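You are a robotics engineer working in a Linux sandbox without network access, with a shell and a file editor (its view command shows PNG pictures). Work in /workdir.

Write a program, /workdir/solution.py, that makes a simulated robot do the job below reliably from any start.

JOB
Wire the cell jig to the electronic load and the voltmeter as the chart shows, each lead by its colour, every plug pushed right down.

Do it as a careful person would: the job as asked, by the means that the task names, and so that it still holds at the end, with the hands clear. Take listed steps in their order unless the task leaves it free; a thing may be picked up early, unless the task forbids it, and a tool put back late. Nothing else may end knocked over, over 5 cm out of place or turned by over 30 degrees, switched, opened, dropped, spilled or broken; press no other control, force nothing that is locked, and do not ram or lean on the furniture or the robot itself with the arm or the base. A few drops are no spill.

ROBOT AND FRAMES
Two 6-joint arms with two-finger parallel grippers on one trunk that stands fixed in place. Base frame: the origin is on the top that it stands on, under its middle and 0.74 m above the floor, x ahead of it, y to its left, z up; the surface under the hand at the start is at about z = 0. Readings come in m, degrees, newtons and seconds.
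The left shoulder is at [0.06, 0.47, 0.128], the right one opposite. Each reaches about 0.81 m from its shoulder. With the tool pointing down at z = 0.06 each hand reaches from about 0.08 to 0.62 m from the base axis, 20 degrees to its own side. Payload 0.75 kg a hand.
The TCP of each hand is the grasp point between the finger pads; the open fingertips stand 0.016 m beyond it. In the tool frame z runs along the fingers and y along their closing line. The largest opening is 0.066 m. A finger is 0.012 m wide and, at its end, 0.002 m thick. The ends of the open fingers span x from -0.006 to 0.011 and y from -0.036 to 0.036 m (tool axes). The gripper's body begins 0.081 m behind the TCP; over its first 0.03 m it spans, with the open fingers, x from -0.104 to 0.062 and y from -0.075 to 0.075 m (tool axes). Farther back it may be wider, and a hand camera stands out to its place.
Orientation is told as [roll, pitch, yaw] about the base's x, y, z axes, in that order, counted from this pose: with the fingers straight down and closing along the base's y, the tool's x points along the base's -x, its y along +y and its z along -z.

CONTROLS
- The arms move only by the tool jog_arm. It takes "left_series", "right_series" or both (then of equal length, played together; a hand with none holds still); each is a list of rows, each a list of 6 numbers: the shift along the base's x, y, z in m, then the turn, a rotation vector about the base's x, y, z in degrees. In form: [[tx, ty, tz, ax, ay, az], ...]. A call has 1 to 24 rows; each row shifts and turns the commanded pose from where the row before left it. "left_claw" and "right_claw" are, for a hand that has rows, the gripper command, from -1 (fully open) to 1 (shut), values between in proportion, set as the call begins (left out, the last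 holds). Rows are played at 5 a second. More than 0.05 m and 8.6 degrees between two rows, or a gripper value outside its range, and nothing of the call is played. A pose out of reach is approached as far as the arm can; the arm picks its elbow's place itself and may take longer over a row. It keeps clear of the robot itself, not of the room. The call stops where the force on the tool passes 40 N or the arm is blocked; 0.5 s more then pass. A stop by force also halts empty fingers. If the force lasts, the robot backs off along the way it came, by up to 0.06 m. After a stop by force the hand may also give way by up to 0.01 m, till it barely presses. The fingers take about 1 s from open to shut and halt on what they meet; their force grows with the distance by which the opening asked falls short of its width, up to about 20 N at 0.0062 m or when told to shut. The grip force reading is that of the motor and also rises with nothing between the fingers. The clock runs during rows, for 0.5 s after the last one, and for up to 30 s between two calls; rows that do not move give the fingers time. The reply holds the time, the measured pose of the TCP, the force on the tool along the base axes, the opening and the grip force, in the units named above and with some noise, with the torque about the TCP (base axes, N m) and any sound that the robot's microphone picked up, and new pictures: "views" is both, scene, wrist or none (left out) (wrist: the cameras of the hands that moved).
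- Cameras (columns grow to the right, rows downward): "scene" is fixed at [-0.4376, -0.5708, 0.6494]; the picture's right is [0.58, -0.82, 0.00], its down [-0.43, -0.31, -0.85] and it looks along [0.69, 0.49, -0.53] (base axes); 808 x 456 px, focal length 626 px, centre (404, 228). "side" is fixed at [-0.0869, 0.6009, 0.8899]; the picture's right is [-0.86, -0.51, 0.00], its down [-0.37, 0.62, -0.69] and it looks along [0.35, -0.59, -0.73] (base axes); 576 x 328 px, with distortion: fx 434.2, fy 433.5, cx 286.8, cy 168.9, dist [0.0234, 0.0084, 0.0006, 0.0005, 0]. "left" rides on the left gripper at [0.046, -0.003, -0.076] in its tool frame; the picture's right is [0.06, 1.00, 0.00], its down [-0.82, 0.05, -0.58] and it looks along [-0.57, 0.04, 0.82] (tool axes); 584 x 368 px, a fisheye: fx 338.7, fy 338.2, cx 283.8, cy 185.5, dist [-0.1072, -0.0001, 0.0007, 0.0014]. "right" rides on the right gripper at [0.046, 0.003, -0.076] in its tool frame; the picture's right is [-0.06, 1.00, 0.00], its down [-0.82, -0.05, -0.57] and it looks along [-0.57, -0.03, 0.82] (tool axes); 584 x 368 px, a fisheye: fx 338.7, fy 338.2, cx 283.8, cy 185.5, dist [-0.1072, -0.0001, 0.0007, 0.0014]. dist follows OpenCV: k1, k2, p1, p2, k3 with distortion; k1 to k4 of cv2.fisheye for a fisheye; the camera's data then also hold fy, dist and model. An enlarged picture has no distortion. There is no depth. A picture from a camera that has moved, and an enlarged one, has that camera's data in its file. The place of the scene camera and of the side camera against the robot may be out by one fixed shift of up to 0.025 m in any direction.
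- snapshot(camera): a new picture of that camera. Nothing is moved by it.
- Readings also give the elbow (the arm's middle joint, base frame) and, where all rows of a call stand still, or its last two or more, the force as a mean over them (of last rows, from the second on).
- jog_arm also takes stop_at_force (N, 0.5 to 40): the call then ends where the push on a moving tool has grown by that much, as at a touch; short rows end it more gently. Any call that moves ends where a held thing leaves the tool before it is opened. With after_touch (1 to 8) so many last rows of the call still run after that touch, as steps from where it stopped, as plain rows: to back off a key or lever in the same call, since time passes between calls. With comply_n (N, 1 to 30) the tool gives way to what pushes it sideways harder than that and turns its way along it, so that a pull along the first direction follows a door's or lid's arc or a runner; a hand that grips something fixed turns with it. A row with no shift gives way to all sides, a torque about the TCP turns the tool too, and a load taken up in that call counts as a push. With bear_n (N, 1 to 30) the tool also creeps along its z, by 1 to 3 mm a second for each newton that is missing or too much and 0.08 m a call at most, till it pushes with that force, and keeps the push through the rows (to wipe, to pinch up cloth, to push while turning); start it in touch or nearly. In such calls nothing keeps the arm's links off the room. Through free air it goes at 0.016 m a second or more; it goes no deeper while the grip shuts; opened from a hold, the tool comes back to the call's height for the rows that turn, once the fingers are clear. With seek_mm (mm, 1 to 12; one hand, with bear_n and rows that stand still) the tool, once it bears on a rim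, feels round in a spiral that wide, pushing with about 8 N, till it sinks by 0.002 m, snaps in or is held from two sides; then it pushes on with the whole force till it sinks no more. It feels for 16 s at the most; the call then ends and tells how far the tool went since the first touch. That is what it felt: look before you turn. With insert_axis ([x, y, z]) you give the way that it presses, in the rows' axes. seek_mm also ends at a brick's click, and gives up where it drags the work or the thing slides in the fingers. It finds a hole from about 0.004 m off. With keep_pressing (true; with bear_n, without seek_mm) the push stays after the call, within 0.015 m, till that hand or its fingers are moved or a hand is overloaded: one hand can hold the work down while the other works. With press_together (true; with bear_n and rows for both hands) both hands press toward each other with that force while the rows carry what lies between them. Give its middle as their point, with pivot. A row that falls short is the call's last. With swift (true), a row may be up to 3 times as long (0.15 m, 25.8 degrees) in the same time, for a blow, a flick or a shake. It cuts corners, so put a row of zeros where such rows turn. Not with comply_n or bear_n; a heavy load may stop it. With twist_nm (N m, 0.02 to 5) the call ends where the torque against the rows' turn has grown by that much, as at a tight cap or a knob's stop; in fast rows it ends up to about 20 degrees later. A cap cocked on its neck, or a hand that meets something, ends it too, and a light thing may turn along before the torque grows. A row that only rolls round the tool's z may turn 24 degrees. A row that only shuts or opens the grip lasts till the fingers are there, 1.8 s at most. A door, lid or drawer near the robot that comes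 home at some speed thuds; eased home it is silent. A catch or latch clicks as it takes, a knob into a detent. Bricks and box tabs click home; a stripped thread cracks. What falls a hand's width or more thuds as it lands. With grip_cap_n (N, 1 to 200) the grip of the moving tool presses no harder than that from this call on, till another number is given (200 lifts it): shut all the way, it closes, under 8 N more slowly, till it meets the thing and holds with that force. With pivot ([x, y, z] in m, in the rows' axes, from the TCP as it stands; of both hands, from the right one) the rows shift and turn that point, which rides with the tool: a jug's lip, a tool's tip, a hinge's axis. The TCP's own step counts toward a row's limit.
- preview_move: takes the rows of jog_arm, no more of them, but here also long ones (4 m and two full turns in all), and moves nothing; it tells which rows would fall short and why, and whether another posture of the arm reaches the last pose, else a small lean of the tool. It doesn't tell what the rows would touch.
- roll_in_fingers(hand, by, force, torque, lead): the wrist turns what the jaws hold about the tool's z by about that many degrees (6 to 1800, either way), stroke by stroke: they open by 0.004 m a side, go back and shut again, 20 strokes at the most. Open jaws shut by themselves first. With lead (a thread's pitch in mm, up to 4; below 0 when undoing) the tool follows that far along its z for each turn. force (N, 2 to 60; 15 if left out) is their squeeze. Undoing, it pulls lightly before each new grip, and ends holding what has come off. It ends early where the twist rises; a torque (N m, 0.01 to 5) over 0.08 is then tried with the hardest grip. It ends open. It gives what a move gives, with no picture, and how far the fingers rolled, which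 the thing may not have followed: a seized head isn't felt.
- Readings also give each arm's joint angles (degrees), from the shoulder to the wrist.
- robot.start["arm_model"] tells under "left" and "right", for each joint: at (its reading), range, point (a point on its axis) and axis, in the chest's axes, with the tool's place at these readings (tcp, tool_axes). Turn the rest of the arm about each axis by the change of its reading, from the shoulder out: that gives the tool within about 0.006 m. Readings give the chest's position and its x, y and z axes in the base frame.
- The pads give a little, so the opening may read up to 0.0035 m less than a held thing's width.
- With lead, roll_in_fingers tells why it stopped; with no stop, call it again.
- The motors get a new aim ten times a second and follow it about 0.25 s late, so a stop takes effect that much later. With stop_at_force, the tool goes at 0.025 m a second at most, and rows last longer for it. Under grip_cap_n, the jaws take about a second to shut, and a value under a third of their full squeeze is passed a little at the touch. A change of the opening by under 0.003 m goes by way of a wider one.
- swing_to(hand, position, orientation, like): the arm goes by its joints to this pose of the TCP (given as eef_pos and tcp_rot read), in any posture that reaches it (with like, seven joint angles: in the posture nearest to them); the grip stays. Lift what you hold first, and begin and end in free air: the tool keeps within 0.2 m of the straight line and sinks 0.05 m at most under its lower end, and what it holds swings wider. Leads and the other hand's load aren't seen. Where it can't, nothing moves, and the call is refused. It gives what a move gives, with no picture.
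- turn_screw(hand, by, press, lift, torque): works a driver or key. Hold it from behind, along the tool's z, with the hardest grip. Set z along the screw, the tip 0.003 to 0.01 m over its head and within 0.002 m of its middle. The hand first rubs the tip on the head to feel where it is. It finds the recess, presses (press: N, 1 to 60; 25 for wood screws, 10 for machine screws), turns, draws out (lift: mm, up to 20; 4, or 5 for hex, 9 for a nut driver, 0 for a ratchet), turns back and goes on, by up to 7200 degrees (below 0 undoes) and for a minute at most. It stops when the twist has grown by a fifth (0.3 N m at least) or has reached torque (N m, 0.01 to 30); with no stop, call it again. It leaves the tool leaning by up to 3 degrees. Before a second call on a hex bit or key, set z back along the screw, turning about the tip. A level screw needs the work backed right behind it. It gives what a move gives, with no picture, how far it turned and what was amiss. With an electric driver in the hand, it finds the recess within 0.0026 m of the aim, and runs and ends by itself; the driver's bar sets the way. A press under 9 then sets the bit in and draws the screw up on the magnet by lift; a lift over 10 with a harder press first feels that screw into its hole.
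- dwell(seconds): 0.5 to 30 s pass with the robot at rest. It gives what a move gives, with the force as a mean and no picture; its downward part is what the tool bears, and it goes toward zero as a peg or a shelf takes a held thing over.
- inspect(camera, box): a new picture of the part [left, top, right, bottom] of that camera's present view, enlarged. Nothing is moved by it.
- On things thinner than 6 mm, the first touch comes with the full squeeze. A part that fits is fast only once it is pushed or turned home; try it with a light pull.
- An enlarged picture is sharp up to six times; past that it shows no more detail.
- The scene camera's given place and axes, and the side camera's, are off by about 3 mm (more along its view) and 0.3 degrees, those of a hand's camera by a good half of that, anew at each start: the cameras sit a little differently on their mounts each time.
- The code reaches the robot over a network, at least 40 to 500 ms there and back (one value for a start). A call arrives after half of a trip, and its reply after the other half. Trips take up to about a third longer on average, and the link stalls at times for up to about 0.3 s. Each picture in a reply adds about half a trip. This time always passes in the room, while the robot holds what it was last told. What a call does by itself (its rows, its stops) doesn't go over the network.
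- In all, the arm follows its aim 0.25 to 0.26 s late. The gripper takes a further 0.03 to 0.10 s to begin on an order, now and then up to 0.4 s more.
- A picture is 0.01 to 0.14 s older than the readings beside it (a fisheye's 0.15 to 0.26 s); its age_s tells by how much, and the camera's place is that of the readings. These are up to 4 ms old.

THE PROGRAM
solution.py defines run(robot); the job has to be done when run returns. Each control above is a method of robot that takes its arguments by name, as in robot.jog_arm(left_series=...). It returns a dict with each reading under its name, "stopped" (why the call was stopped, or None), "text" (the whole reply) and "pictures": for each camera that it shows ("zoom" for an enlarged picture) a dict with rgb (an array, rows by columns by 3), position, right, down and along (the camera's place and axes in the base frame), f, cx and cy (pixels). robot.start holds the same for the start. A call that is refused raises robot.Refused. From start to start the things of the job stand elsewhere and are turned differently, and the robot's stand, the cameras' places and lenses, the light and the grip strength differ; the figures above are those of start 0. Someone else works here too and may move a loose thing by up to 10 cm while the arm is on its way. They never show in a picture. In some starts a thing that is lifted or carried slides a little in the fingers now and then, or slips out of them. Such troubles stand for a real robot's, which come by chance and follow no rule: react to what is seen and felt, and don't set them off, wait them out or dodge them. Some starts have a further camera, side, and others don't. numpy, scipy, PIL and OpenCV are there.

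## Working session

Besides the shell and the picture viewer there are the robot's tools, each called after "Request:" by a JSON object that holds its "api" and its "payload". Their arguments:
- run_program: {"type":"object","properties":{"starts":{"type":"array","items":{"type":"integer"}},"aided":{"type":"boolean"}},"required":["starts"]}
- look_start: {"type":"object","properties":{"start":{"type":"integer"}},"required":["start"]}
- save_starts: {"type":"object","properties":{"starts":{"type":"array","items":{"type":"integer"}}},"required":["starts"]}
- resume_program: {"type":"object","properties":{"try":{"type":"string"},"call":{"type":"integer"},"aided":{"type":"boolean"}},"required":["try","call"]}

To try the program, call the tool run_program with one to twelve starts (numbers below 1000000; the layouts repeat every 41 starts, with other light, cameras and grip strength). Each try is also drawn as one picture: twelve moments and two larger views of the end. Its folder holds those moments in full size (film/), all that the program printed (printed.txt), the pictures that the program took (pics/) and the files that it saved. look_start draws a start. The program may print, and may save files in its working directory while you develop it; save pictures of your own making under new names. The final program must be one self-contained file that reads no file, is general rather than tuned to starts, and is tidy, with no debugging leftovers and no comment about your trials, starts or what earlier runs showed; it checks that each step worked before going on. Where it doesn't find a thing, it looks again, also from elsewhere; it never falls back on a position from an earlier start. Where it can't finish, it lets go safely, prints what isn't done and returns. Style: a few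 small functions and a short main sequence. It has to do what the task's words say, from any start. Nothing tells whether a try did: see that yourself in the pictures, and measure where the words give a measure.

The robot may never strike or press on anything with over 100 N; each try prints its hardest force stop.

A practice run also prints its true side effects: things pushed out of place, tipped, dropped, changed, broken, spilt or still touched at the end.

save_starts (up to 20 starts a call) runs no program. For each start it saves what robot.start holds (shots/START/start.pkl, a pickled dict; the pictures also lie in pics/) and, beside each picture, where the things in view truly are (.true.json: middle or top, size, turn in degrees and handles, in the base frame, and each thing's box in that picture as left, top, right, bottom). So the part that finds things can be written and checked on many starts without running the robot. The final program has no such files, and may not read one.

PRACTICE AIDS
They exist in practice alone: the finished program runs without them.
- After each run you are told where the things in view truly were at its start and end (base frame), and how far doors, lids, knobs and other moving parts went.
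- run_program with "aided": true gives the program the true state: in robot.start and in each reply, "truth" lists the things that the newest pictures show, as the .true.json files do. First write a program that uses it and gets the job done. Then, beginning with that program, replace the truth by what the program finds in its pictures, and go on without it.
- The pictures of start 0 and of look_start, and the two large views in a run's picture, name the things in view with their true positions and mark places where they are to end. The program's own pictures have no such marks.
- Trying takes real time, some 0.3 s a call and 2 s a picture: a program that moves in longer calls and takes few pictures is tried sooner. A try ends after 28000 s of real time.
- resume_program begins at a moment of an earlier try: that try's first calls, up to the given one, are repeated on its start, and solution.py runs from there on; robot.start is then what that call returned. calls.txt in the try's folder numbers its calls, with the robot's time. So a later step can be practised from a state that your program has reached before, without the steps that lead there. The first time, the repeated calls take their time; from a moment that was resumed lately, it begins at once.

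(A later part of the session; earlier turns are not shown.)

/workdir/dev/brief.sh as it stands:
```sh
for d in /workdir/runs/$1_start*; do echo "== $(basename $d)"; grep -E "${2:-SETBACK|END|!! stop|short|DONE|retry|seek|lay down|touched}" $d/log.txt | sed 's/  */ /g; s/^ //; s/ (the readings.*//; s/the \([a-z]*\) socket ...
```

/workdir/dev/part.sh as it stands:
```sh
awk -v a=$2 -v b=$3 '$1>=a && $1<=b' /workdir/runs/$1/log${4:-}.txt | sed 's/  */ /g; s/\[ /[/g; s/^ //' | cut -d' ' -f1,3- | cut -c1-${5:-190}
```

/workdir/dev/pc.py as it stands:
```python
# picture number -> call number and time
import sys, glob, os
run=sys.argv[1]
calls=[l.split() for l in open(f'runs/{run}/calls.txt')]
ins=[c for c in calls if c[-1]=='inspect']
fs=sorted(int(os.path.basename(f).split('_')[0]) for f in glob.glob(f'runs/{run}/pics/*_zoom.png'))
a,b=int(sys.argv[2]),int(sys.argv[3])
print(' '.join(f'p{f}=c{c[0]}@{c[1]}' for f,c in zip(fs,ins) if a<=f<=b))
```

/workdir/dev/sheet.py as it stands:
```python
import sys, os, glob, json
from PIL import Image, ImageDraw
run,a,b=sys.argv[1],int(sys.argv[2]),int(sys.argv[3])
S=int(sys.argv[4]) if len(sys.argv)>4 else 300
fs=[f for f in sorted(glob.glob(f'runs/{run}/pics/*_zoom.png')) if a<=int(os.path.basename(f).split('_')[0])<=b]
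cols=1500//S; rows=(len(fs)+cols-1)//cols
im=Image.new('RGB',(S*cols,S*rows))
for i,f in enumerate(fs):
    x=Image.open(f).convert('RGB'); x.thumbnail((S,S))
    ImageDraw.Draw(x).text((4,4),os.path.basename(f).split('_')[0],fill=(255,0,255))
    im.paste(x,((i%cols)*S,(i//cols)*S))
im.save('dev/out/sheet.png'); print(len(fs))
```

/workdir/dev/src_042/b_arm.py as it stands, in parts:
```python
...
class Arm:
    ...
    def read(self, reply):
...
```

```bash
cd /workdir && cp dev/final_042.py solution.py; bash dev/brief.sh 043 | cut -c1-150; grep -n "pushed" runs/043_start7187/log.txt
```

```text
== 043_start7175
48 touched [-3.9 11.3 10.1]
80 DONE black load
95 touched [-1.3 -3.4 8.8]
126 DONE black jig
151 touched [ 0.3 -4.2 9.6]
184 DONE yellow jig
227 DONE yellow voltmeter
289 DONE red jig
304 touched [-0.9 -3.1 9.8]
335 DONE red load
391 DONE blue jig
438 DONE blue voltmeter
443 END wall 1204 cpu 46
== 043_start7185
68 DONE black load
117 DONE black jig
173 DONE blue jig
191 mv r 6 [264.6 -305.3 99.3] trail [-3.4 -3.6 -4.5] F [ 0. -0.4 0.1] w 0.0 q [ 47 13 108 -10 98 -3] !! the held thing left the tool None []
193 SETBACK the right arm did not get where it was sent
236 DONE blue voltmeter
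257 lay down at [190.0 120.0 6.9] ypr[95 0.0 0.0]
317 DONE yellow jig
361 DONE yellow voltmeter
418 DONE red jig
469 DONE red load
474 END wall 1411 cpu 42
== 043_start7187
43 touched [-2.5 -0.2 11.2]
76 DONE black jig
93 touched [-7.4 15. 8.6]
122 DONE black load
177 retry: regrip
199 DONE blue jig
214 touched [1.4 1.2 9.2]
244 DONE blue voltmeter
296 retry: regrip
319 DONE yellow jig
363 DONE yellow voltmeter
421 DONE red jig
480 DONE red load
485 END wall 1350 cpu 36
== 043_start7189
69 DONE black load
130 DONE black jig
184 DONE blue jig
232 DONE blue voltmeter
287 DONE red jig
312 retry: suppressed lost sight of the red ring
326 retry: regrip
336 retry: regrip
345 retry: pulled out
345 lay down at [160.0 330.0 6.9] ypr[105 0.0 0.0]
347 touched [-0.6 -2.6 13.1]
350 SETBACK the plug did not go home in red load
393 DONE red load
411 touched [ 0.2 -1.8 9.1]
439 DONE yellow jig
481 DONE yellow voltmeter
486 END wall 1426 cpu 50
31:  74  100.8   pushed [-12.8  -5.3  21.1] True
54: 120  159.8   pushed [-8.4  8.7 21. ] True
80: 175  231.0   pushed [-7.1 16.2 22.8] True
82: 197  262.6   pushed [-4.6 18.7 24.6] True
107: 242  321.6   pushed [-15.8  -4.8  25.8] True
131: 294  389.0   pushed [-5.8  5.5 21.9] True
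134: 317  420.3   pushed [-0.8 -1.8 29.9] True
158: 361  477.8   pushed [-15.9  -4.3  25.3] True
187: 419  552.2   pushed [-7.1 -4.3 20.9] True
215: 478  627.5   pushed [-8.9 10.6 23.2] True
```

```bash
cd /workdir && bash dev/part.sh 043_start7187 148 215 2 200
```

```text
148 track ring blue 0.97 [355.2 -154.0 42.5] ypr[-0 -3.4 1.1] moved [-2.1 1.2 2.1]
148 ins q0.97 tip [-51.5 -0.8 29.4] tilt [-0.2 -0.4] held q0.45 tip[2.3 0.9 -1.0] ypr[-0 0.0 -0.0] F [-1.2 7.3 1.3] TRUE [0.303, -0.128, 0.091] tilt 3
149 mv l 3 [302.4 -130.6 90.7] trail [-0.8 5.0 -2.9] F [-2.8 14.1 1.6] w 12.9 q [-81 46 62 61 54 -84]
150 track ring blue 0.74 [353.5 -154.1 41.7] ypr[-0 -3.2 1.1] moved [-1.6 -0.0 -0.9]
150 ins q0.74 tip [-41.8 3.6 11.6] tilt [-0.3 0.4] held q0.47 tip[2.3 1.0 -1.0] ypr[-0 0.2 -0.0] F [-2.8 14.1 1.6] TRUE [0.314, -0.128, 0.073] tilt 3
151 mv l 3 [316.2 -143.0 114.9] trail [0.6 3.2 -2.6] F [-3. 16.2 -0.7] w 12.9 q [-79 48 54 57 55 -78]
152 mv l 3 [339.4 -150.4 109.2] trail [1.7 4.1 -3.5] F [-3. 17.3 -0.7] w 12.9 q [-77 52 47 56 56 -74]
153 mv l 3 [339.4 -150.9 89.6] trail [2.2 2.8 1.5] F [-0.5 -1. 3.4] w 12.9 q [-77 53 48 57 54 -76]
154 track ring blue 0.95 [353.6 -151.6 40.4] ypr[-0 -3.3 1.2] moved [0.1 2.5 -1.2]
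154 ins q0.95 tip [1.3 -1.5 10.1] tilt [0. -0.2] held q0.43 tip[2.3 1.0 -1.0] ypr[-0 0.2 -0.0] F [-0.5 -1. 3.4] TRUE [0.351, -0.149, 0.072] tilt 3
155 mv l 3 [338.6 -148.9 81.7] trail [1.6 4.0 -21.9] F [3.8 -14. -5.4] w 12.9 q [-77 53 50 58 53 -77]
156 track ring blue 0.91 [353.3 -152.0 40.5] ypr[-0 -3.3 1.3] moved [-0.3 -0.5 0.1]
156 ins q0.91 tip [-0.3 0.3 2.0] tilt [-0.1 0.2] held q0.38 tip[2.3 1.0 -1.0] ypr[-0 0.2 -0.0] F [3.8 -14. -5.4] TRUE [0.35, -0.147, 0.064] tilt 3
157 mv l 8 [337.5 -149.9 78.3] trail [0.7 2.0 2.1] F [-2.5 6.8 3.8] w 12.9 q [-77 53 51 59 52 -78]
158 track ring blue 0.90 [352.8 -152.6 40.5] ypr[-0 -3.3 1.3] moved [-0.5 -0.6 0.0]
158 ins q0.90 tip [-0.5 -0.6 -1.5] tilt [0.4 0.4] held q0.46 tip[2.3 1.0 -1.0] ypr[-0 0.2 -0.0] F [-2.5 6.8 3.8] TRUE [0.349, -0.147, 0.061] tilt 3
159 mv l 3 [337.7 -150.0 77.9] trail [-0.7 3.0 3.2] F [-7. 21. 5.7] w 12.9 q [-77 53 50 59 53 -78]
160 track ring blue 0.88 [352.8 -152.4 40.5] ypr[-0 -3.3 1.3] moved [-0.0 0.2 0.0]
160 ins q0.88 tip [-0.4 -0.6 -1.8] tilt [0.2 0.4] held q0.43 tip[2.3 1.0 -1.0] ypr[-0 0.2 -0.0] F [-7. 21. 5.7] TRUE [0.349, -0.147, 0.061] tilt 3
161 mv l 6 [337.6 -149.8 77.7] trail [-1.6 1.1 11.1] F [-4.4 3.9 11.4] w 12.9 q [-77 53 51 59 52 -79]
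162 track ring blue 0.88 [352.6 -152.2 36.9] ypr[-0 -3.2 1.3] moved [-0.2 0.2 -3.6]
162 ins q0.88 tip [-0.4 -0.5 -2.2] tilt [0.2 0.5] held q0.43 tip[2.3 1.0 -1.0] ypr[0 0.2 -0.0] F [-4.4 3.9 11.4] TRUE [0.349, -0.147, 0.057] tilt 2
163 mv l 2 [338.4 -149.1 70.2] trail [-2.0 1.8 2.8] F [-2.8 3.3 5.7] w 12.9 q [-77 54 51 59 52 -80]
164 track ring blue 0.87 [352.5 -152.7 39.9] ypr[-0 -3.2 1.3] moved [-0.1 -0.4 3.0]
164 ins q0.87 tip [-0.4 -0.1 -9.6] tilt [-0.1 -0.2] held q0.38 tip[2.3 1.0 -1.0] ypr[1 0.2 -0.0] F [-2.8 3.3 5.7] TRUE [0.349, -0.147, 0.053] tilt 2
165 mv l 5 [338.3 -149.7 67.8] trail [-1.7 0.8 9.5] F [-6.4 19.8 10.4] w 12.9 q [-77 54 52 59 51 -81]
166 mv l 3 [339.1 -149.7 65.2] trail [-2.3 -0.0 10.6] F [-4. -0.3 9.4] w 12.9 q [-77 54 52 60 51 -81]
167 mv l 2 [339.1 -149.5 63.8] trail [-2.8 0.3 11.3] F [-5.5 17.1 10.3] w 12.9 q [-77 54 52 60 51 -82] !! None snap []
168 mv l 3 [339.3 -149.8 62.5] trail [-3.0 0.0 12.8] F [-4.6 13.8 11.2] w 12.9 q [-77 54 52 60 51 -82]
169 mv l 4 [339.2 -150.1 62.5] trail [-3.0 -2.8 19.8] F [-6.6 18.4 13.2] w 12.9 q [-77 54 51 60 51 -81]
170 mv l 8 [339.4 -149.8 62.4] trail [-3.9 -1.5 4.4] F [-2. -0.3 5.6] w 12.9 q [-77 54 52 60 50 -82]
171 mv l 10 [339.1 -150.0 62.4] trail [-3.4 -3.1 25.4] F [-7.5 17.6 16.9] w 12.9 q [-77 54 52 60 51 -82]
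172 mv l 3 [339.1 -150.0 62.4] trail [-5.2 -5.8 25.9] F [-4.3 -2. 16.7] w 12.9 q [-77 54 52 60 51 -82]
173 mv l 5 [339.3 -150.0 62.4] trail [-5.5 -7.6 34.1] F [-6.1 13.3 18.8] w 12.9 q [-77 54 52 60 50 -82]
174 mv l 2 [339.3 -150.0 62.4] trail [-5.9 -6.9 35.1] F [-6.9 14. 19.7] w 12.9 q [-77 54 52 60 50 -82]
175 mv l 3 [339.4 -150.1 62.4] trail [-5.9 -8.2 39.2] F [-7.1 16.2 22.8] w 12.9 q [-77 54 52 60 51 -82]
175 pushed [-7.1 16.2 22.8] True
176 mv l 9 [340.1 -147.3 67.9] trail [2.3 6.8 -16.4] F [-4.3 21.6 -6.2] w 12.9 q [-77 56 44 51 57 -73]
177 track ring blue 0.12 [352.4 -151.8 40.5] ypr[-0 -3.2 1.3] moved [-0.0 0.9 0.6]
177 retry: regrip
178 mv l 1 [340.7 -149.3 73.8] trail [2.9 4.8 -10.5] F [-2.2 10.4 -1.9] w 27.7 q [-77 56 43 52 57 -72]
179 mv l 2 [341.2 -147.8 68.3] trail [3.6 4.8 -19.5] F [4.8 -22. -3.9] w 27.7 q [-77 54 51 58 52 -79]
180 mv l 2 [341.6 -148.4 71.3] trail [4.0 5.0 -20.0] F [4.6 -19.8 -4.8] w 27.7 q [-77 54 51 59 52 -79]
181 mv l 2 [340.6 -148.6 70.9] trail [3.3 5.6 -20.7] F [2.6 -12.7 -5.1] w 27.7 q [-77 54 51 58 52 -79]
182 mv l 1 [341.3 -148.9 72.3] trail [4.0 5.3 -19.3] F [4. -18.4 0.9] w 12.9 q [-77 54 51 58 52 -79]
183 mv l 12 [340.6 -148.4 72.3] trail [3.1 3.0 7.3] F [0.4 -3.3 5.5] w 12.9 q [-77 53 52 60 51 -81]
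184 mv l 2 [340.9 -149.1 72.3] trail [1.9 4.2 7.9] F [-4. 21.2 8.2] w 12.9 q [-77 54 51 59 52 -79]
185 mv l 4 [341.2 -149.2 72.0] trail [2.1 2.3 14.6] F [-2.3 5.5 11. ] w 12.9 q [-77 54 51 60 51 -80]
186 mv l 2 [341.4 -149.2 71.9] trail [1.8 2.9 16.4] F [-5.1 14.2 12.8] w 12.9 q [-77 54 51 59 51 -80]
187 mv l 3 [342.0 -149.3 71.8] trail [2.4 2.5 20.2] F [-6.5 12.2 15.8] w 12.9 q [-77 54 51 59 52 -80]
188 mv l 2 [342.2 -149.3 71.8] trail [3.7 1.6 20.7] F [-2.2 -1.2 15. ] w 12.9 q [-77 54 51 59 51 -80]
189 mv l 5 [342.2 -149.3 71.7] trail [5.3 0.9 29.9] F [-5.4 13.1 16.7] w 12.9 q [-77 54 51 59 51 -80]
190 mv l 3 [342.3 -149.3 71.7] trail [5.7 0.4 33.6] F [-5.3 17.3 20.2] w 12.9 q [-77 54 51 59 51 -80]
191 mv l 2 [342.3 -149.4 71.7] trail [6.2 -0.0 35.8] F [-6. 17.3 21.8] w 12.9 q [-77 54 51 59 51 -80]
192 mv l 2 [342.2 -149.5 71.7] trail [6.5 0.5 35.5] F [-5.3 12. 21.4] w 12.9 q [-77 54 51 59 51 -80]
193 mv l 4 [342.2 -149.5 71.7] trail [7.1 -1.7 42.0] F [-3. 9.2 23.5] w 12.9 q [-77 54 51 59 51 -80]
194 mv l 3 [342.2 -149.6 71.7] trail [7.3 -2.3 45.0] F [-5.5 19.3 23.5] w 12.9 q [-77 54 51 59 51 -80]
195 mv l 8 [342.4 -149.0 71.8] trail [7.0 -1.4 28.0] F [-0.7 3.3 14. ] w 12.9 q [-77 53 51 58 51 -80]
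196 mv l 11 [341.9 -149.1 71.8] trail [9.1 -3.4 51.7] F [-2.8 10.3 25.4] w 12.9 q [-77 53 52 59 51 -80]
197 mv l 2 [341.8 -149.5 71.8] trail [9.0 -3.7 53.6] F [-4.6 18.7 24.6] w 12.9 q [-77 54 51 59 52 -79]
197 pushed [-4.6 18.7 24.6] True
198 mv l 11 [340.5 -145.2 76.3] trail [0.3 8.3 -17.4] F [-3.6 22.2 -7.2] w 12.9 q [-76 56 42 49 59 -68]
199 track ring blue 0.35 [348.8 -144.4 44.2] ypr[-0 -3.1 1.3] moved [-3.6 8.3 4.3]
199 ins q0.35 tip [-1.7 0.1 -16.6] tilt [-4. 1.3] held q0.34 tip[-6.4 1.1 -5.5] ypr[-1 -1.8 0.2] F [-3.6 22.2 -7.2] TRUE [0.345, -0.141, 0.051] tilt 3
199 DONE the blue socket of the jig
199 lead [([0.358, -0.238, 0.057], 0.129)] ring off [-8.3 4.0 10.2]
200 mv l 1 [340.5 -147.2 78.2] trail [0.3 6.3 -15.5] F [0.9 -6.5 -2.2] w 27.7 q [-76 56 42 49 59 -68]
201 mv l 4 [316.2 -133.5 92.0] trail [1.7 5.0 -17.0] F [4. -19.7 -2.9] w 27.7 q [-79 48 57 57 54 -78]
202 mv l 4 [275.0 -115.2 135.2] trail [2.4 0.1 -13.9] F [2.5 -15.2 -2.6] w 27.7 q [-83 39 64 56 58 -77]
203 mv l 2 [274.6 -113.9 151.7] trail [2.0 1.4 -18.3] F [-0.5 -4.1 -5. ] w 27.7 q [-83 38 62 54 60 -74]
204 mv l 14 [202.8 330.7 345.9] trail [2.8 0.7 5.9] F [3. -3.6 3.2] w 27.7 q [-37 -20 89 -9 121 -41]
205 mv r 4 [279.6 -313.0 339.8] trail [-1.9 2.3 -0.2] F [-6.2 -3.1 -7.1] w 65.9 q [32 -9 79 5 117 34]
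206 plugs blue 0 [245.9 -353.7 7.0] -132 q0.63
206 option the blue socket of the voltmeter right 1.1 1.1
206 pick right cost 0.3 (121, 0, 0) [245.9 -353.7 7.0]
207 mv r 8 [251.8 -348.6 128.8] trail [0.5 -1.0 5.1] F [0.6 1.1 3.8] w 65.9 q [37 -1 116 -5 95 -10]
208 track plug blue 0.72 [240.9 -347.4 1.8] ypr[-133 1.6 1.9] moved [-4.9 6.3 -5.2]
208 lying q0.72 [240.9 -347.4 1.8] ypr[-133 1.6 1.9] fingertip at [-1.5 12.9 112.4] F [0.6 1.1 3.8] TRUE [0.232, -0.347, 0.007] tilt 90
208 track ring blue 0.99 [337.0 -319.8 36.2] ypr[0 -1.0 -0.6] moved [1.5 5.5 -3.8]
208 pick right cost 0.3 (121, 0, 0) [239.5 -352.9 7.0]
209 mv r 6 [245.7 -341.0 68.6] trail [1.0 0.4 4.6] F [0.4 0.1 4.8] w 39.8 q [39 4 122 -4 82 -7]
210 track plug blue 0.83 [240.1 -346.2 2.4] ypr[-133 2.4 2.0] moved [-0.8 1.2 0.6]
210 lying q0.83 [240.1 -346.2 2.4] ypr[-133 2.4 2.0] fingertip at [-2.2 3.1 52.3] F [0.4 0.1 4.8] TRUE [0.232, -0.347, 0.007] tilt 90
211 mv r 1 [245.4 -341.2 68.3] trail [0.7 0.2 4.3] F [0.7 0.6 3.7] w 27.7 q [39 4 123 -4 82 -7]
212 mv r 10 [245.4 -339.2 32.8] trail [1.0 2.5 4.7] F [1.5 1.4 4.3] w 27.7 q [39 9 125 -4 75 -6]
213 track plug blue 0.77 [239.2 -345.6 2.6] ypr[-133 2.0 1.6] moved [-0.9 0.6 0.3]
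213 lying q0.77 [239.2 -345.6 2.6] ypr[-133 2.0 1.6] fingertip at [-1.8 1.2 15.8] F [1.5 1.4 4.3] TRUE [0.232, -0.347, 0.007] tilt 90
214 mv r 6 [244.7 -339.5 15.1] trail [1.9 2.0 5.0] F [1.4 1.2 9.2] w 27.7 q [39 11 126 -4 71 -6]
214 touched [1.4 1.2 9.2]
215 mv r 2 [244.7 -339.5 15.1] trail [1.9 2.0 3.9] F [3.1 3.6 7.7] w 27.7 q [39 11 126 -4 71 -6]
```

```bash
cd /workdir && cat > dev/y2.py <<'E'
import glob,re,numpy as np
num=lambda s:[float(x) for x in s.split()]
rows=[]
for f in sorted(glob.glob('runs/0[34]*/log2.txt')):
    if int(f[5:8])<33: continue
    L=open(f).read().split('\n')
    def mv(l):
        m=re.search(r'mv (\w) (\d+) \[(.*?)\] trail \[(.*?)\] F \[(.*?)\]',l)
        return m and (np.array(num(m[3])),np.array(num(m[4])),np.array(num(m[5])))
    for i,l in enumerate(L):
        if ' pushed ' in l:
            before=next(mv(x) for x in L[i::-1] if mv(x)); after=mv(L[i+1])
            if not after: continue
            # line-up steps
            steps=[];j=i
            regrip=False
            while j>0:
                j-=1
                if 'regrip' in L[j]: regrip=True
                if mv(L[j]) and mv(L[j-1]) and mv(L[j-2]) and 'track ring' in L[j+1] and ' ins ' in L[j+2] and 'pushed' not in L[j-1]:
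                    break
            k=j
            while k<i:
                if mv(L[k]) and ' ins ' in L[k+2]:
                    tip=num(re.search(r'tip \[(.*?)\]',L[k+2])[1]); steps.append((mv(L[k])[1][2],mv(L[k])[2][2],tip[2]))
                k+=1
            res=[x for x in L[i+2:i+5]]
            q=re.search(r'ring \w+ ([\d.]+)',res[0]); tip=re.search(r'ins .*?tip \[(.*?)\]',res[1])
            rows.append((f[5:-9],l.split()[0],regrip,before[2][2],before[1][2],after[1][2],after[2][2],after[0][2]-before[0][2],q and float(q[1]),tip and num(tip[1])[2],any('DONE' in x for x in res),l.split()[-1],steps))
print(len(rows))
first=[r for r in rows if not r[2]]
A=np.array([[r[6],r[7]] for r in first]); print('F after relief pct',np.percentile(A[:,0],[0,1,5,25,50,75,95,99,100])); print('rise',np.percentile(A[:,1],[0,5,50,75,90,95,99,100]))
D=np.array([r[5]-r[12][0][0] for r in first if r[12]]); print('used trail - first trail',np.percentile(D,[0,1,5,25,50,75,95,99,100]))
print('not home at first',sum(not r[10] for r in first),'of',len(first))
for r in rows:
    if not r[10] or r[7]>2: print(r[0],r[1],'RG' if r[2] else '','F%.0f tr%.0f -> tr%.0f F%.0f rise %.1f'%r[3:8],'q',r[8],'tip',r[9],'DONE' if r[10] else 'no','snap',r[11],[s[0] for s in r[12][:5]])
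E
python dev/y2.py; grep -A1 "pulled out" runs/0[34]*/log.txt | grep " ins " | cut -c1-120
```

```text
521
F after relief pct [-8.6   -7.6   -5.4    0.7    2.4    4.025  6.345 10.301 18.   ]
rise [-1.1   -0.145  0.3    0.5    0.9    1.1    2.278  7.6  ]
used trail - first trail [-21.5   -17.889  -7.335  -2.6    -0.4     0.325   1.2     1.7    16.5  ]
not home at first 9 of 512
033_start2051 36  F23 tr43 -> tr12 F3 rise 1.0 q 0.49 tip -15.4 no snap True [np.float64(10.9), np.float64(11.1), np.float64(14.7), np.float64(9.1), np.float64(15.0)]
033_start2051 59 RG F27 tr58 -> tr13 F2 rise 2.1 q 0.5 tip -16.5 no snap True [np.float64(10.9), np.float64(11.1), np.float64(14.7), np.float64(9.1), np.float64(15.0)]
034_start3076 68  F22 tr28 -> tr2 F4 rise 0.6 q 0.61 tip -16.4 no snap True [np.float64(2.3), np.float64(1.7), np.float64(6.8), np.float64(-4.7), np.float64(8.3)]
034_start3100 264  F22 tr39 -> tr-13 F-5 rise 2.7 q 0.54 tip -16.5 DONE snap True [np.float64(-9.4), np.float64(-16.0), np.float64(-14.3), np.float64(6.7)]
035_start4114 331  F25 tr13 -> tr6 F4 rise 0.1 q 0.37 tip -16.3 no snap True [np.float64(6.0), np.float64(5.6), np.float64(6.2)]
035_start4127 178  F21 tr27 -> tr-20 F-5 rise 2.3 q 0.63 tip -16.8 DONE snap True [np.float64(-2.0), np.float64(-23.5), np.float64(-22.3), np.float64(-1.1), np.float64(-0.7)]
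036_start5125 195  F22 tr32 -> tr-16 F-6 rise 2.1 q 0.5 tip -16.7 DONE snap True [np.float64(0.7), np.float64(-18.2), np.float64(4.2), np.float64(3.0), np.float64(-9.7)]
037_start5146 245  F22 tr49 -> tr-11 F-7 rise 7.6 q 0.07 tip None no snap True [np.float64(1.8), np.float64(-18.8), np.float64(5.6), np.float64(3.6), np.float64(-10.8)]
037_start5153 621  F21 tr48 -> tr-6 F-6 rise 3.5 q 0.31 tip -15.7 no snap True [np.float64(8.9), np.float64(-9.4), np.float64(10.0), np.float64(10.7)]
037_start5161 290  F31 tr25 -> tr5 F2 rise 0.9 q 0.63 tip -14.0 no snap False [np.float64(3.8), np.float64(4.0), np.float64(7.7), np.float64(-2.7), np.float64(5.1)]
037_start5161 303 RG F31 tr23 -> tr5 F4 rise 1.2 q 0.67 tip -14.0 no snap False [np.float64(3.8), np.float64(4.0), np.float64(7.7), np.float64(-2.7), np.float64(5.1)]
043_start7187 175  F23 tr39 -> tr-16 F-6 rise 5.5 q 0.12 tip None no snap True [np.float64(1.5), np.float64(-21.9), np.float64(2.1), np.float64(3.2), np.float64(11.1)]
043_start7187 197 RG F25 tr54 -> tr-17 F-7 rise 4.5 q 0.35 tip -16.6 DONE snap True [np.float64(1.5), np.float64(-21.9), np.float64(2.1), np.float64(3.2), np.float64(11.1)]
043_start7187 294  F22 tr35 -> tr-12 F-6 rise 3.0 q 0.46 tip -16.4 no snap True [np.float64(3.7), np.float64(-14.9), np.float64(7.4), np.float64(2.9)]
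043_start7187 317 RG F30 tr58 -> tr-12 F-7 rise 3.3 q 0.4 tip -16.5 DONE snap True [np.float64(3.7), np.float64(-14.9), np.float64(7.4), np.float64(2.9), np.float64(-11.9)]
043_start7189 324  F23 tr8 -> tr4 F12 rise 0.1 q 0.5 tip -15.9 no snap True [np.float64(3.8), np.float64(3.7), np.float64(4.1)]
043_start7189 334 RG F28 tr11 -> tr4 F7 rise 0.1 q 0.66 tip -15.8 no snap True [np.float64(3.8), np.float64(3.7), np.float64(4.1), np.float64(3.8)]
runs/031_start2051/log.txt-  86  361.3    ins q0.49 tip [-5.7 5.2 -13.9] tilt [-3.2  3.6] held q0.30 tip[-4.4 0.7 -3.2] 
runs/033_start2051/log.txt-  71  335.7    ins q0.50 tip [-0.7 -1.8 12.3] tilt [-0.8 -1. ] held q0.37 tip[0.5 0.8 -2.5] y
runs/037_start5161/log.txt- 315  494.8    ins q0.67 tip [-1.9 0.1 14.8] tilt [-3.2 -1.6] held q0.52 tip[-1.7 0.7 -0.5] y
runs/043_start7189/log.txt- 345  518.7    ins q0.66 tip [0.6 -1.1 7.3] tilt [-0.   0.3] held q0.32 tip[-3.9 -0.6 -3.4] y
```

```bash
cd /workdir && for x in "033_start2051 38" "033_start2051 61" "034_start3076 70" "037_start5153 623" "037_start5161 292" "043_start7187 296" "043_start7189 326" "043_start7189 336"; do set -- $x; echo -n "$1: "; bash dev/part.sh $1 $2 $2 2 220 | grep " ins "; done; bash dev/part.sh 043_start7189 306 336 2 170 | grep -v track
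```

```text
033_start2051: 38 ins q0.49 tip [-1.3 0.0 -15.4] tilt [-2.5 1.1] held q0.31 tip[-0.3 0.7 -6.1] ypr[1 4.9 0.0] F [-2.7 13. 2.8] TRUE [0.4, -0.048, 0.047] tilt 2
033_start2051: 61 ins q0.50 tip [-0.9 -0.0 -16.5] tilt [-3.1 -0. ] held q0.36 tip[-0.7 0.7 -0.8] ypr[-0 4.3 0.3] F [-1.6 14.1 1.5] TRUE [0.401, -0.047, 0.046] tilt 1
034_start3076: 70 ins q0.61 tip [-0.9 0.0 -16.4] tilt [-1.7 0.6] held q0.25 tip[-0.8 1.0 -2.9] ypr[0 0.2 0.0] F [-1.4 12.2 3.8] TRUE [0.4, -0.047, 0.046] tilt 1
037_start5153: 623 ins q0.31 tip [-4.8 0.1 -15.7] tilt [-4.8 -2.5] held q0.33 tip[1.1 -0.1 -2.7] ypr[1 2.6 0.0] F [-5. -17.4 -5.5] TRUE [0.396, 0.037, 0.049] tilt 3
037_start5161: 292 ins q0.63 tip [0.4 0.1 -14.0] tilt [-1.4 1.1] held q0.31 tip[0.4 0.7 -2.6] ypr[0 -0.6 0.0] F [2.8 -3.6 1.6] TRUE [0.301, 0.141, 0.049] tilt 2
043_start7187: 296 ins q0.46 tip [-1.1 0.2 -16.4] tilt [-3.6 1.6] held q0.26 tip[1.6 1.0 -0.8] ypr[-0 -0.3 -0.0] F [-2.5 14.6 -5.9] TRUE [0.346, -0.092, 0.048] tilt 3
043_start7189: 326 ins q0.50 tip [0.3 -0.3 -15.9] tilt [-0. 0.1] held q0.21 tip[1.1 -0.7 0.2] ypr[-1 -45.6 0.0] F [-5.1 3.1 11.9] TRUE [0.302, 0.3, 0.058] tilt 2
043_start7189: 336 ins q0.66 tip [0.7 -0.3 -15.8] tilt [0.1 -0.2] held q0.14 tip[-3.4 -0.7 -2.7] ypr[-1 -45.4 -0.2] F [-3.9 3.9 6.8] TRUE [0.303, 0.3, 0.058] tilt 2
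306 held q0.26 tip[1.1 -0.7 -0.0] ypr[-1 -45.9 0.1]
306 insert the red socket of the load cost 0.3 az -25 easiest 0.4
307 mv l 7 [304.0 301.6 133.3] trail [-2.4 4.4 -4.4] F [-3.5 2.7 -1. ] w 13.0 q [-36 -13 123 2 63 -12]
308 ins q0.98 tip [-1.9 5.4 43.0] tilt [-2. -0.5] held q0.36 tip[1.0 -0.6 0.1] ypr[-1 -46.1 0.1] F [-3.5 2.7 -1. ] TRUE [0.305, 0.305, 0.116] tilt 4
309 mv l 3 [303.3 295.7 123.3] trail [1.5 2.7 0.2] F [3.2 -1.8 2.9] w 13.0 q [-38 -13 125 4 59 -14]
310 ins q0.99 tip [2.6 0.9 32.4] tilt [-1.3 -0. ] held q0.35 tip[0.9 -0.6 0.2] ypr[-1 -45.8 0.1] F [3.2 -1.8 2.9] TRUE [0.305, 0.3, 0.105] tilt 2
311 mv l 4 [280.3 305.4 102.0] trail [1.2 2.8 -1.3] F [6.3 -4.3 -0.5] w 13.0 q [-40 -16 133 5 54 -17]
312 retry: suppressed lost sight of the red ring
313 mv l 3 [276.4 307.8 123.7] trail [-1.0 5.1 -4.7] F [1.5 0.2 -5.3] w 13.0 q [-40 -20 131 5 58 -17]
314 mv l 3 [296.4 296.7 119.9] trail [-3.8 5.3 -0.8] F [-4.8 3.4 -0.2] w 13.0 q [-39 -15 128 4 57 -15]
315 mv l 3 [301.3 294.6 100.7] trail [-0.1 2.5 3.8] F [0. 0.1 3.9] w 13.0 q [-38 -12 130 4 52 -15]
316 ins q0.91 tip [3.0 -1.0 9.3] tilt [0.2 -0.1] held q0.26 tip[0.8 -0.6 0.2] ypr[-1 -45.6 0.0] F [0. 0.1 3.9] TRUE [0.304, 0.298, 0.083] tilt 0
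317 mv l 2 [299.2 296.5 95.4] trail [-0.2 2.6 3.7] F [1.8 -1.4 3.2] w 13.0 q [-38 -12 131 4 51 -16]
318 ins q0.72 tip [-0.1 0.1 3.8] tilt [0.2 0. ] held q0.28 tip[0.9 -0.6 0.2] ypr[-1 -45.6 0.0] F [1.8 -1.4 3.2] TRUE [0.302, 0.3, 0.077] tilt 0
319 mv l 3 [299.4 296.3 88.1] trail [-0.4 2.9 4.1] F [-0.8 1. 6.3] w 13.0 q [-38 -11 131 4 50 -16]
320 ins q0.66 tip [-0.2 -0.0 -3.6] tilt [-0.2 0.1] held q0.32 tip[0.9 -0.6 0.2] ypr[-1 -45.6 0.0] F [-0.8 1. 6.3] TRUE [0.302, 0.3, 0.07] tilt 1
321 mv l 3 [299.2 296.4 83.7] trail [-0.7 3.3 3.7] F [-1. 1.2 6.5] w 12.8 q [-38 -11 132 4 49 -16]
322 mv l 3 [299.2 296.0 80.4] trail [-0.3 3.9 4.4] F [-3.7 2.7 12.3] w 12.8 q [-38 -10 132 5 48 -16]
323 mv l 3 [299.5 295.9 76.9] trail [-0.0 4.0 4.9] F [-3.4 2.4 12.7] w 12.8 q [-38 -10 132 5 47 -16] !! None snap []
324 mv l 3 [299.7 295.8 75.5] trail [0.2 4.1 7.5] F [-6.7 5.9 23.2] w 12.8 q [-38 -10 132 5 47 -16]
324 pushed [-6.7 5.9 23.2] True
325 mv l 2 [299.7 295.8 75.6] trail [-0.2 2.6 3.8] F [-5.1 3.1 11.9] w 12.8 q [-38 -10 133 5 47 -16]
326 ins q0.50 tip [0.3 -0.3 -15.9] tilt [-0. 0.1] held q0.21 tip[1.1 -0.7 0.2] ypr[-1 -45.6 0.0] F [-5.1 3.1 11.9] TRUE [0.302, 0.3, 0.058] tilt 2
326 retry: regrip
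327 mv l 1 [300.3 295.0 74.5] trail [0.4 1.8 2.7] F [0. -0.2 3.1] w 27.8 q [-38 -10 133 4 46 -16]
328 mv l 4 [297.6 296.9 74.6] trail [-3.3 6.1 -6.0] F [1.4 -0.3 -6. ] w 27.8 q [-38 -10 133 5 48 -16]
329 mv l 3 [299.8 294.3 80.0] trail [-4.0 5.8 -5.9] F [0.8 -1.6 -6. ] w 27.8 q [-38 -10 132 4 48 -16]
330 mv l 3 [300.6 294.9 80.4] trail [-2.1 5.2 -0.4] F [-2.5 2.2 -2.2] w 27.8 q [-38 -10 132 5 48 -16]
331 mv l 1 [301.2 294.8 80.5] trail [-1.5 5.1 -0.3] F [-1.6 1.4 3.7] w 12.8 q [-38 -10 132 5 48 -16]
332 mv l 4 [301.3 294.8 80.2] trail [-0.3 3.8 6.0] F [-3.9 3.7 18.1] w 12.8 q [-38 -10 132 5 48 -16]
333 mv l 3 [301.9 294.8 80.1] trail [0.2 3.8 9.9] F [-10.3 7.8 26.1] w 12.8 q [-38 -10 132 5 47 -16]
334 mv l 2 [302.3 294.8 80.0] trail [1.0 4.4 11.4] F [-11.9 9. 28.5] w 12.8 q [-38 -10 132 5 47 -16]
334 pushed [-11.9 9. 28.5] True
335 mv l 3 [302.6 294.7 80.1] trail [0.1 2.5 3.8] F [-3.9 3.9 6.8] w 12.8 q [-38 -10 132 4 48 -16]
336 ins q0.66 tip [0.7 -0.3 -15.8] tilt [0.1 -0.2] held q0.14 tip[-3.4 -0.7 -2.7] ypr[-1 -45.4 -0.2] F [-3.9 3.9 6.8] TRUE [0.303, 0.3, 0.058] tilt 2
336 retry: regrip
```

```bash
cd /workdir && python dev/pc.py 043_start7189 350 400; python dev/sheet.py 043_start7189 358 398 375
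```

```text
p350=c308@469.8 p352=c310@472.3 p355=c312@475.1 p359=c316@480.6 p361=c318@482.4 p363=c320@484.4 p369=c326@491.9 p380=c336@506.1 p389=c345@519.0 p397=c352@533.8 p399=c354@536.2
7
```

View /workdir/dev/out/sheet.png

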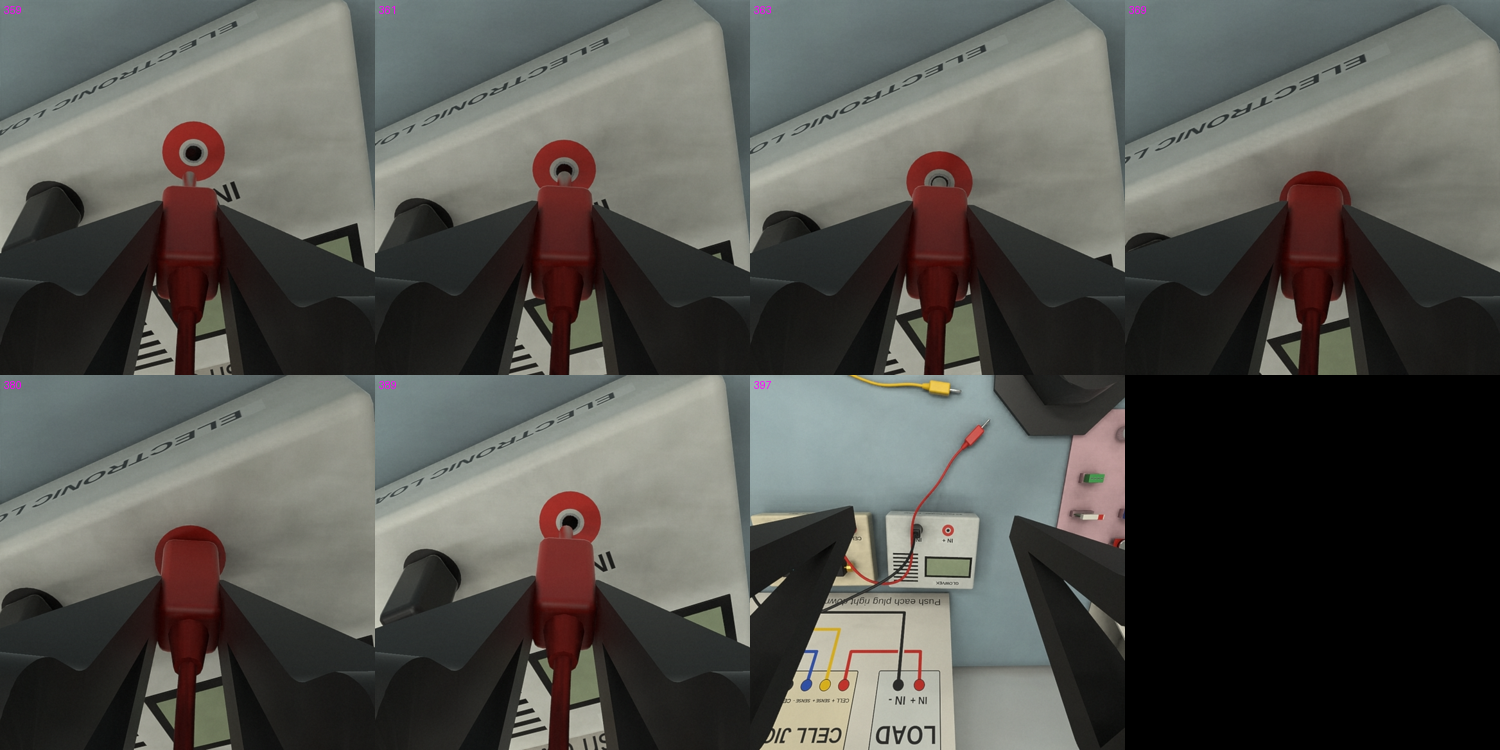

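```bash
cd /workdir && cat > dev/y3.py <<'E'
import glob,re
n=0
for f in sorted(glob.glob('runs/0*/log.txt')):
    L=open(f).read().split('\n')
    for i,l in enumerate(L):
        if ' pushed ' in l and l.split()[-1] in ('True','False'):
            x=next((x for x in L[i+1:i+3] if ' ins ' in x and 'TRUE' in x),None)
            if not x: continue
            z=float(re.search(r'TRUE \[.*?, .*?, (.*?)\]',x)[1]); tip=float(re.search(r'tip \[(.*?)\]',x)[1].split()[2]); n+=1
            if round(z,3) not in (0.045,0.046,0.051,0.052,0.057,0.058) or l.endswith('False') or tip>-16.2: print(f[5:-8],l.split()[0],l.split()[-1],z,tip,re.search(r' F \[.*?\]',x)[0])
print(n)
E
python dev/y3.py; bash dev/part.sh 031_start2051 30 92 "" 170 | tail -22; bash dev/part.sh 033_start2051 61 80 2 170 | grep -v track
```

```text
016_start23 115 False 0.063 -11.2  F [ 3.7  6.2 -6. ]
016_start23 126 False 0.063 -11.2  F [ 4.3  7.4 -6.7]
016_start23 137 False 0.063 -11.3  F [ 3.6  6.6 -6.7]
016_start38 261 False 0.049 -13.8  F [1.8 1.  1.3]
016_start41 415 True 0.046 -15.9  F [2.  5.9 3.7]
016_start43 261 False 0.049 -13.9  F [ 4.1 -5.3 -3.8]
016_start9 267 False 0.05 -13.2  F [ -1.7 -11.2   1.7]
021_start5 239 True 0.048 -15.1  F [  3.6 -11.7  -0.7]
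022_start32 397 True 0.059 -15.8  F [ 3.3  7.  -7.5]
022_start32 407 True 0.059 -15.5  F [ 4.6  7.6 -7.9]
022_start32 418 True 0.059 -15.9  F [ 2.4  6.5 -1.3]
022_start37 318 True 0.059 -15.8  F [  6.3 -11.1 -16.7]
022_start37 328 True 0.06 -15.7  F [  7.  -11.  -15.9]
022_start37 338 True 0.06 -15.4  F [  5.4 -10.6 -14.8]
022_start37 350 True 0.06 -15.2  F [ 5.  -8.4 -6.5]
022_start37 361 True 0.06 -15.0  F [  6.2 -10.6  -9.8]
022_start5 207 True 0.06 -14.9  F [  8.  -11.1 -16.3]
022_start5 217 True 0.06 -14.7  F [  6.1 -10.8 -11.4]
022_start5 228 True 0.06 -14.3  F [  7.2 -10.1  -8.4]
022_start5 239 True 0.06 -15.0  F [  6.7 -13.1 -15. ]
022_start5 253 True 0.059 -18.2  F [  7.  -11.3 -10.9]
024_start1030 211 True 0.048 -16.6  F [ 2.1  2.9 -7.8]
024_start1040 287 False 0.046 -16.8  F [ -0.4 -12.7  -3.1]
025_start2065 279 True 0.047 -16.6  F [ -2.1 -18.8  -5.1]
029_start1063 252 False 0.048 -14.3  F [-1.7  0.8  4.3]
029_start1063 264 True 0.048 -13.5  F [-4.  -3.5  7.5]
029_start1063 275 True 0.047 -14.8  F [-2.1 -2.   4. ]
029_start2051 204 True 0.047 -15.2  F [-2.2 13.6  3.5]
029_start2051 221 True 0.047 -16.2  F [-3.3 12.7  2.5]
031_start2051 41 True 0.047 -15.3  F [ 0.  12.2  3. ]
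031_start2051 63 True 0.047 -15.6  F [1.3 2.4 3.7]
032_start2051 38 True 0.048 -14.8  F [-2.  15.6 -0.1]
032_start2051 56 True 0.049 -13.7  F [-2.4 14.   2.6]
032_start2051 79 True 0.048 -13.9  F [-2.6 15.4 -0.9]
033_start2051 36 True 0.047 -15.4  F [-2.7 13.   2.8]
034_start3100 264 True 0.047 -16.5  F [ -5.7 -23.7  -5. ]
037_start5153 621 True 0.049 -15.7  F [ -5.  -17.4  -5.5]
037_start5153 639 True 0.047 -16.5  F [ -2.6 -13.2  -0.1]
037_start5161 290 False 0.049 -14.0  F [ 2.8 -3.6  1.6]
037_start5161 303 False 0.049 -14.0  F [0.  0.5 4.3]
039_start5146 183 True 0.047 -16.7  F [-4.  16.1 -6.8]
043_start7187 294 True 0.048 -16.4  F [-2.5 14.6 -5.9]
043_start7187 317 True 0.049 -16.5  F [-3.4 18.5 -6.9]
043_start7189 324 True 0.058 -15.9  F [-5.1  3.1 11.9]
043_start7189 334 True 0.058 -15.8  F [-3.9  3.9  6.8]
988
30 ins q0.84 tip [-1.6 -0.0 -6.3] tilt [-0.1 -0.1] held q0.22 tip[-1.1 0.7 -5.7] ypr[-0 11.0 0.0] F [-2.7 10.8 7. ] TRUE [0.399, -0.047, 0.056] tilt 3
38 mv l 3 [384.6 -53.8 57.4] trail [2.4 -8.0 37.3] F [-3.1 1.2 18.3] w 12.9 q [-75 55 57 71 72 -107] !! None snap []
41 pushed [-1. -5.3 21.3] True
43 ins q0.50 tip [-1.5 0.0 -15.3] tilt [-2.5 0.6] held q0.25 tip[-1.0 0.7 -5.7] ypr[-0 11.0 0.0] F [0. 12.2 3. ] TRUE [0.4, -0.047, 0.047] tilt 1
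43 retry: regrip
63 pushed [-9.1 15.4 30.5] True
65 ins q0.49 tip [0.3 0.2 -15.6] tilt [-0.5 2.6] held q0.35 tip[3.8 0.7 -0.5] ypr[0 6.9 0.5] F [1.3 2.4 3.7] TRUE [0.4, -0.048, 0.047] tilt 3
65 retry: regrip
82 pushed [-9.2 19.6 27.2] True
84 ins q0.49 tip [-1.3 0.4 -16.4] tilt [-2.5 2.7] held q0.25 tip[-4.5 0.8 -3.0] ypr[-0 7.0 0.6] F [-3. 14.8 4.1] TRUE [0.401, -0.048, 0.046] tilt 3
86 retry: pulled out
86 ins q0.49 tip [-5.7 5.2 -13.9] tilt [-3.2 3.6] held q0.30 tip[-4.4 0.7 -3.2] ypr[-2 6.1 0.6] F [2.6 -4.1 -6. ] TRUE [0.397, -0.044, 0.048] tilt 4
90 SETBACK the plug did not go home in the blue socket of the jig
91 END wall 378 cpu 6
61 ins q0.50 tip [-0.9 -0.0 -16.5] tilt [-3.1 -0. ] held q0.36 tip[-0.7 0.7 -0.8] ypr[-0 4.3 0.3] F [-1.6 14.1 1.5] TRUE [0.401, -0.047, 0.046] tilt 1
61 retry: regrip
62 mv l 1 [383.9 -54.5 59.6] trail [4.4 -3.7 13.4] F [-0.9 3.1 0.5] w 27.9 q [-74 54 52 59 73 -98]
63 mv l 2 [383.6 -47.9 49.8] trail [4.6 -0.6 4.5] F [5.4 -19.7 -0.6] w 28.1 q [-74 54 57 63 72 -101]
64 mv l 5 [383.5 -51.8 54.6] trail [3.5 2.2 -5.1] F [-2.1 5.1 -3.3] w 27.9 q [-74 54 56 62 72 -100]
65 mv l 3 [384.5 -52.7 56.9] trail [4.4 0.5 -6.9] F [5.2 -21.4 -5. ] w 27.9 q [-74 53 56 63 71 -101]
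66 mv l 1 [383.7 -53.6 57.6] trail [3.6 -0.4 -6.2] F [5.5 -23.5 -0.3] w 12.9 q [-74 53 56 63 71 -101]
67 mv l 4 [383.4 -53.5 59.2] trail [2.5 1.1 -15.4] F [2.1 -1.5 -4.5] w 12.9 q [-74 53 56 62 71 -100]
68 mv l 3 [383.5 -53.5 59.8] trail [3.1 -0.3 -19.9] F [6.6 -19.4 -10.2] w 12.9 q [-74 53 56 62 71 -100]
69 mv l 4 [382.4 -52.9 61.0] trail [1.8 0.3 -26.7] F [6.4 -20.7 -14.5] w 12.9 q [-74 53 56 63 71 -101]
70 mv l 4 [383.8 -55.0 85.5] trail [0.7 -0.2 -12.9] F [1.2 -0.9 -6.7] w 12.9 q [-74 51 56 64 72 -100] !! None pop []
71 retry: pulled out
71 ins q0.50 tip [-0.7 -1.8 12.3] tilt [-0.8 -1. ] held q0.37 tip[0.5 0.8 -2.5] ypr[-0 6.0 0.8] F [1.2 -0.9 -6.7] TRUE [0.4, -0.049, 0.075] tilt 2
71 spot cost 1.1
71 lay down at [280.0 90.0 6.9] ypr[108 0.0 0.0]
72 mv l 2 [383.9 -54.9 97.5] trail [0.8 -0.1 -12.5] F [0.6 -1.6 -6.5] w 12.9 q [-74 50 56 64 72 -98]
73 mv l 20 [287.3 78.8 60.6] trail [4.3 -2.3 17.7] F [3. -2.7 4.2] w 12.9 q [-63 50 50 7 114 9]
74 mv l 6 [281.3 82.4 19.0] trail [2.8 -2.1 16.5] F [1.5 -3. 3.3] w 12.9 q [-63 53 53 6 110 9]
75 mv l 1 [281.3 82.2 18.4] trail [2.8 -2.3 15.9] F [4. -7.3 0.8] w 27.9 q [-63 53 54 6 110 9]
76 mv l 6 [281.4 82.0 169.1] trail [2.9 -2.5 -0.9] F [-0.3 0.7 -6.5] w 27.9 q [-62 39 46 5 121 11]
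76 SETBACK the plug did not go home in the blue socket of the jig
77 mv l 10 [205.3 324.3 354.2] trail [5.3 -5.7 14.2] F [5.1 -4.5 3.5] w 27.9 q [-40 -18 85 -6 122 -43]
78 mv r 8 [302.3 -79.2 335.0] trail [2.3 0.8 -5.0] F [-6.9 -16.1 -12.4] w 65.9 q [64 24 37 -16 112 58]
79 box jig [386.7 -13.6 34.0] -4 3
80 mv r 6 [332.5 -18.1 178.7] trail [-4.2 -4.5 -5.3] F [-5.2 -8.4 -3. ] w 65.9 q [60 37 44 -3 98 59]
```

```bash
cd /workdir && grep -l "pop" runs/0*/log.txt | tr '\n' ' '; echo; bash dev/part.sh 043_start7189 341 345 2 170 | grep -v track; bash dev/part.sh 037_start5161 309 315 2 170 | grep -v track; sed -n '/    def line_up/,/^def plan_insertion/p' src/f_work.py | grep -n "#dev"; python dev/sheet.py 042_start7175 40 330 187; python dev/pc.py 042_start7175 40 330
```

```text
runs/033_start2051/log.txt runs/043_start7189/log.txt 
341 mv l 1 [302.3 293.9 80.4] trail [-2.4 5.6 -5.7] F [5.3 -3.9 0.1] w 12.8 q [-39 -10 132 5 48 -17]
342 mv l 4 [302.3 294.0 84.0] trail [-1.8 5.9 -10.1] F [7.2 -3.7 -17.2] w 12.8 q [-39 -10 131 5 49 -17]
343 mv l 3 [301.4 294.0 96.0] trail [-2.3 5.6 -6.1] F [1.6 -0.8 -6.7] w 12.8 q [-38 -12 130 5 51 -16] !! None pop []
344 mv l 4 [301.2 293.6 103.3] trail [-2.3 5.0 -6.8] F [1.1 0.1 -7.5] w 12.8 q [-39 -13 129 5 52 -16]
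345 retry: pulled out
345 ins q0.66 tip [0.6 -1.1 7.3] tilt [-0. 0.3] held q0.32 tip[-3.9 -0.6 -3.4] ypr[-0 -45.0 0.0] F [1.1 0.1 -7.5] TRUE [0.301, 0.299, 0.081] tilt 1
345 spot cost 1.7
345 lay down at [160.0 330.0 6.9] ypr[105 0.0 0.0]
309 mv l 2 [296.4 144.7 64.6] trail [-1.2 3.3 -5.1] F [0.5 -2. -5.6] w 27.8 q [-78 16 123 73 59 -128]
310 mv l 1 [295.4 144.4 65.5] trail [-2.2 3.0 -4.2] F [2.3 1. -1.6] w 13.0 q [-78 16 123 73 59 -128]
311 mv l 4 [294.1 145.0 65.8] trail [-2.6 4.3 -11.9] F [4.8 -5.5 -10.2] w 13.0 q [-78 16 122 72 59 -127]
312 mv l 3 [294.3 144.6 76.6] trail [-3.7 3.6 -8.4] F [-0.6 -2.6 -7.2] w 13.0 q [-78 14 122 71 60 -125]
313 mv l 4 [296.5 143.7 85.4] trail [-1.2 4.4 -7.9] F [1. -0.6 -7.8] w 13.0 q [-78 13 122 71 60 -125]
314 mv l 4 [294.1 143.5 94.0] trail [-1.3 4.5 -7.2] F [1.2 -1.3 -7. ] w 13.0 q [-78 11 122 69 61 -123]
315 retry: pulled out
315 ins q0.67 tip [-1.9 0.1 14.8] tilt [-3.2 -1.6] held q0.52 tip[-1.7 0.7 -0.5] ypr[-1 2.7 -0.3] F [1.2 -1.3 -7. ] TRUE [0.299, 0.141, 0.078] tilt 1
315 spot cost 1.9
315 lay down at [100.0 -60.0 6.9] ypr[-121 0.0 0.0]
41:        note("  pushed", arm.force, self.snapped)  #dev
55:        note("  retry: regrip")  #dev
73:        note("  retry: pulled out"); self.tell()  #dev
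85
p43=c35@51.7 p46=c37@56.1 p50=c40@67.0 p53=c42@69.0 p56=c45@72.0 p60=c48@74.6 p64=c51@79.9 p67=c53@85.5 p69=c55@87.3 p71=c57@89.1 p76=c61@94.6 p80=c64@97.3 p82=c66@98.9 p84=c68@100.9 p89=c72@106.4 p92=c75@109.2 p95=c77@110.7 p97=c79@112.7 p102=c83@117.0 p105=c86@119.8 p107=c88@121.9 p110=c90@123.8 p114=c94@129.2 p123=c101@141.4 p125=c103@143.5 p129=c106@147.8 p131=c108@152.3 p134=c110@158.6 p136=c112@161.1 p139=c115@164.3 p141=c117@166.0 p145=c120@169.8 p147=c122@173.9 p149=c124@176.0 p152=c126@178.1 p160=c133@191.6 p162=c135@193.7 p165=c138@197.7 p168=c140@201.7 p170=c142@209.2 p176=c147@218.5 p178=c149@220.5 p182=c152@224.8 p184=c154@228.7 p187=c157@235.7 p191=c160@243.0 p196=c165@252.3 p199=c167@254.3 p202=c170@258.6 p204=c172@262.4 p207=c174@269.5 p212=c179@279.2 p214=c181@281.2 p218=c184@285.5 p220=c186@289.2 p223=c189@296.2 p227=c192@302.7 p247=c211@328.1 p249=c213@330.1 p253=c216@334.3 p255=c218@338.1 p257=c220@345.0 p259=c222@347.2 p262=c225@350.2 p266=c228@352.7 p269=c231@356.1 p271=c233@360.4 p273=c235@362.1 p275=c237@364.6 p279=c241@370.0 p282=c243@371.3 p284=c245@372.7 p286=c247@374.3 p288=c249@375.8 p290=c251@377.4 p292=c253@379.4 p294=c255@381.5 p296=c257@384.0 p309=c269@400.0 p315=c275@408.5 p318=c277@414.6 p320=c279@417.3 p323=c282@420.1 p325=c284@422.1 p328=c287@424.4
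```

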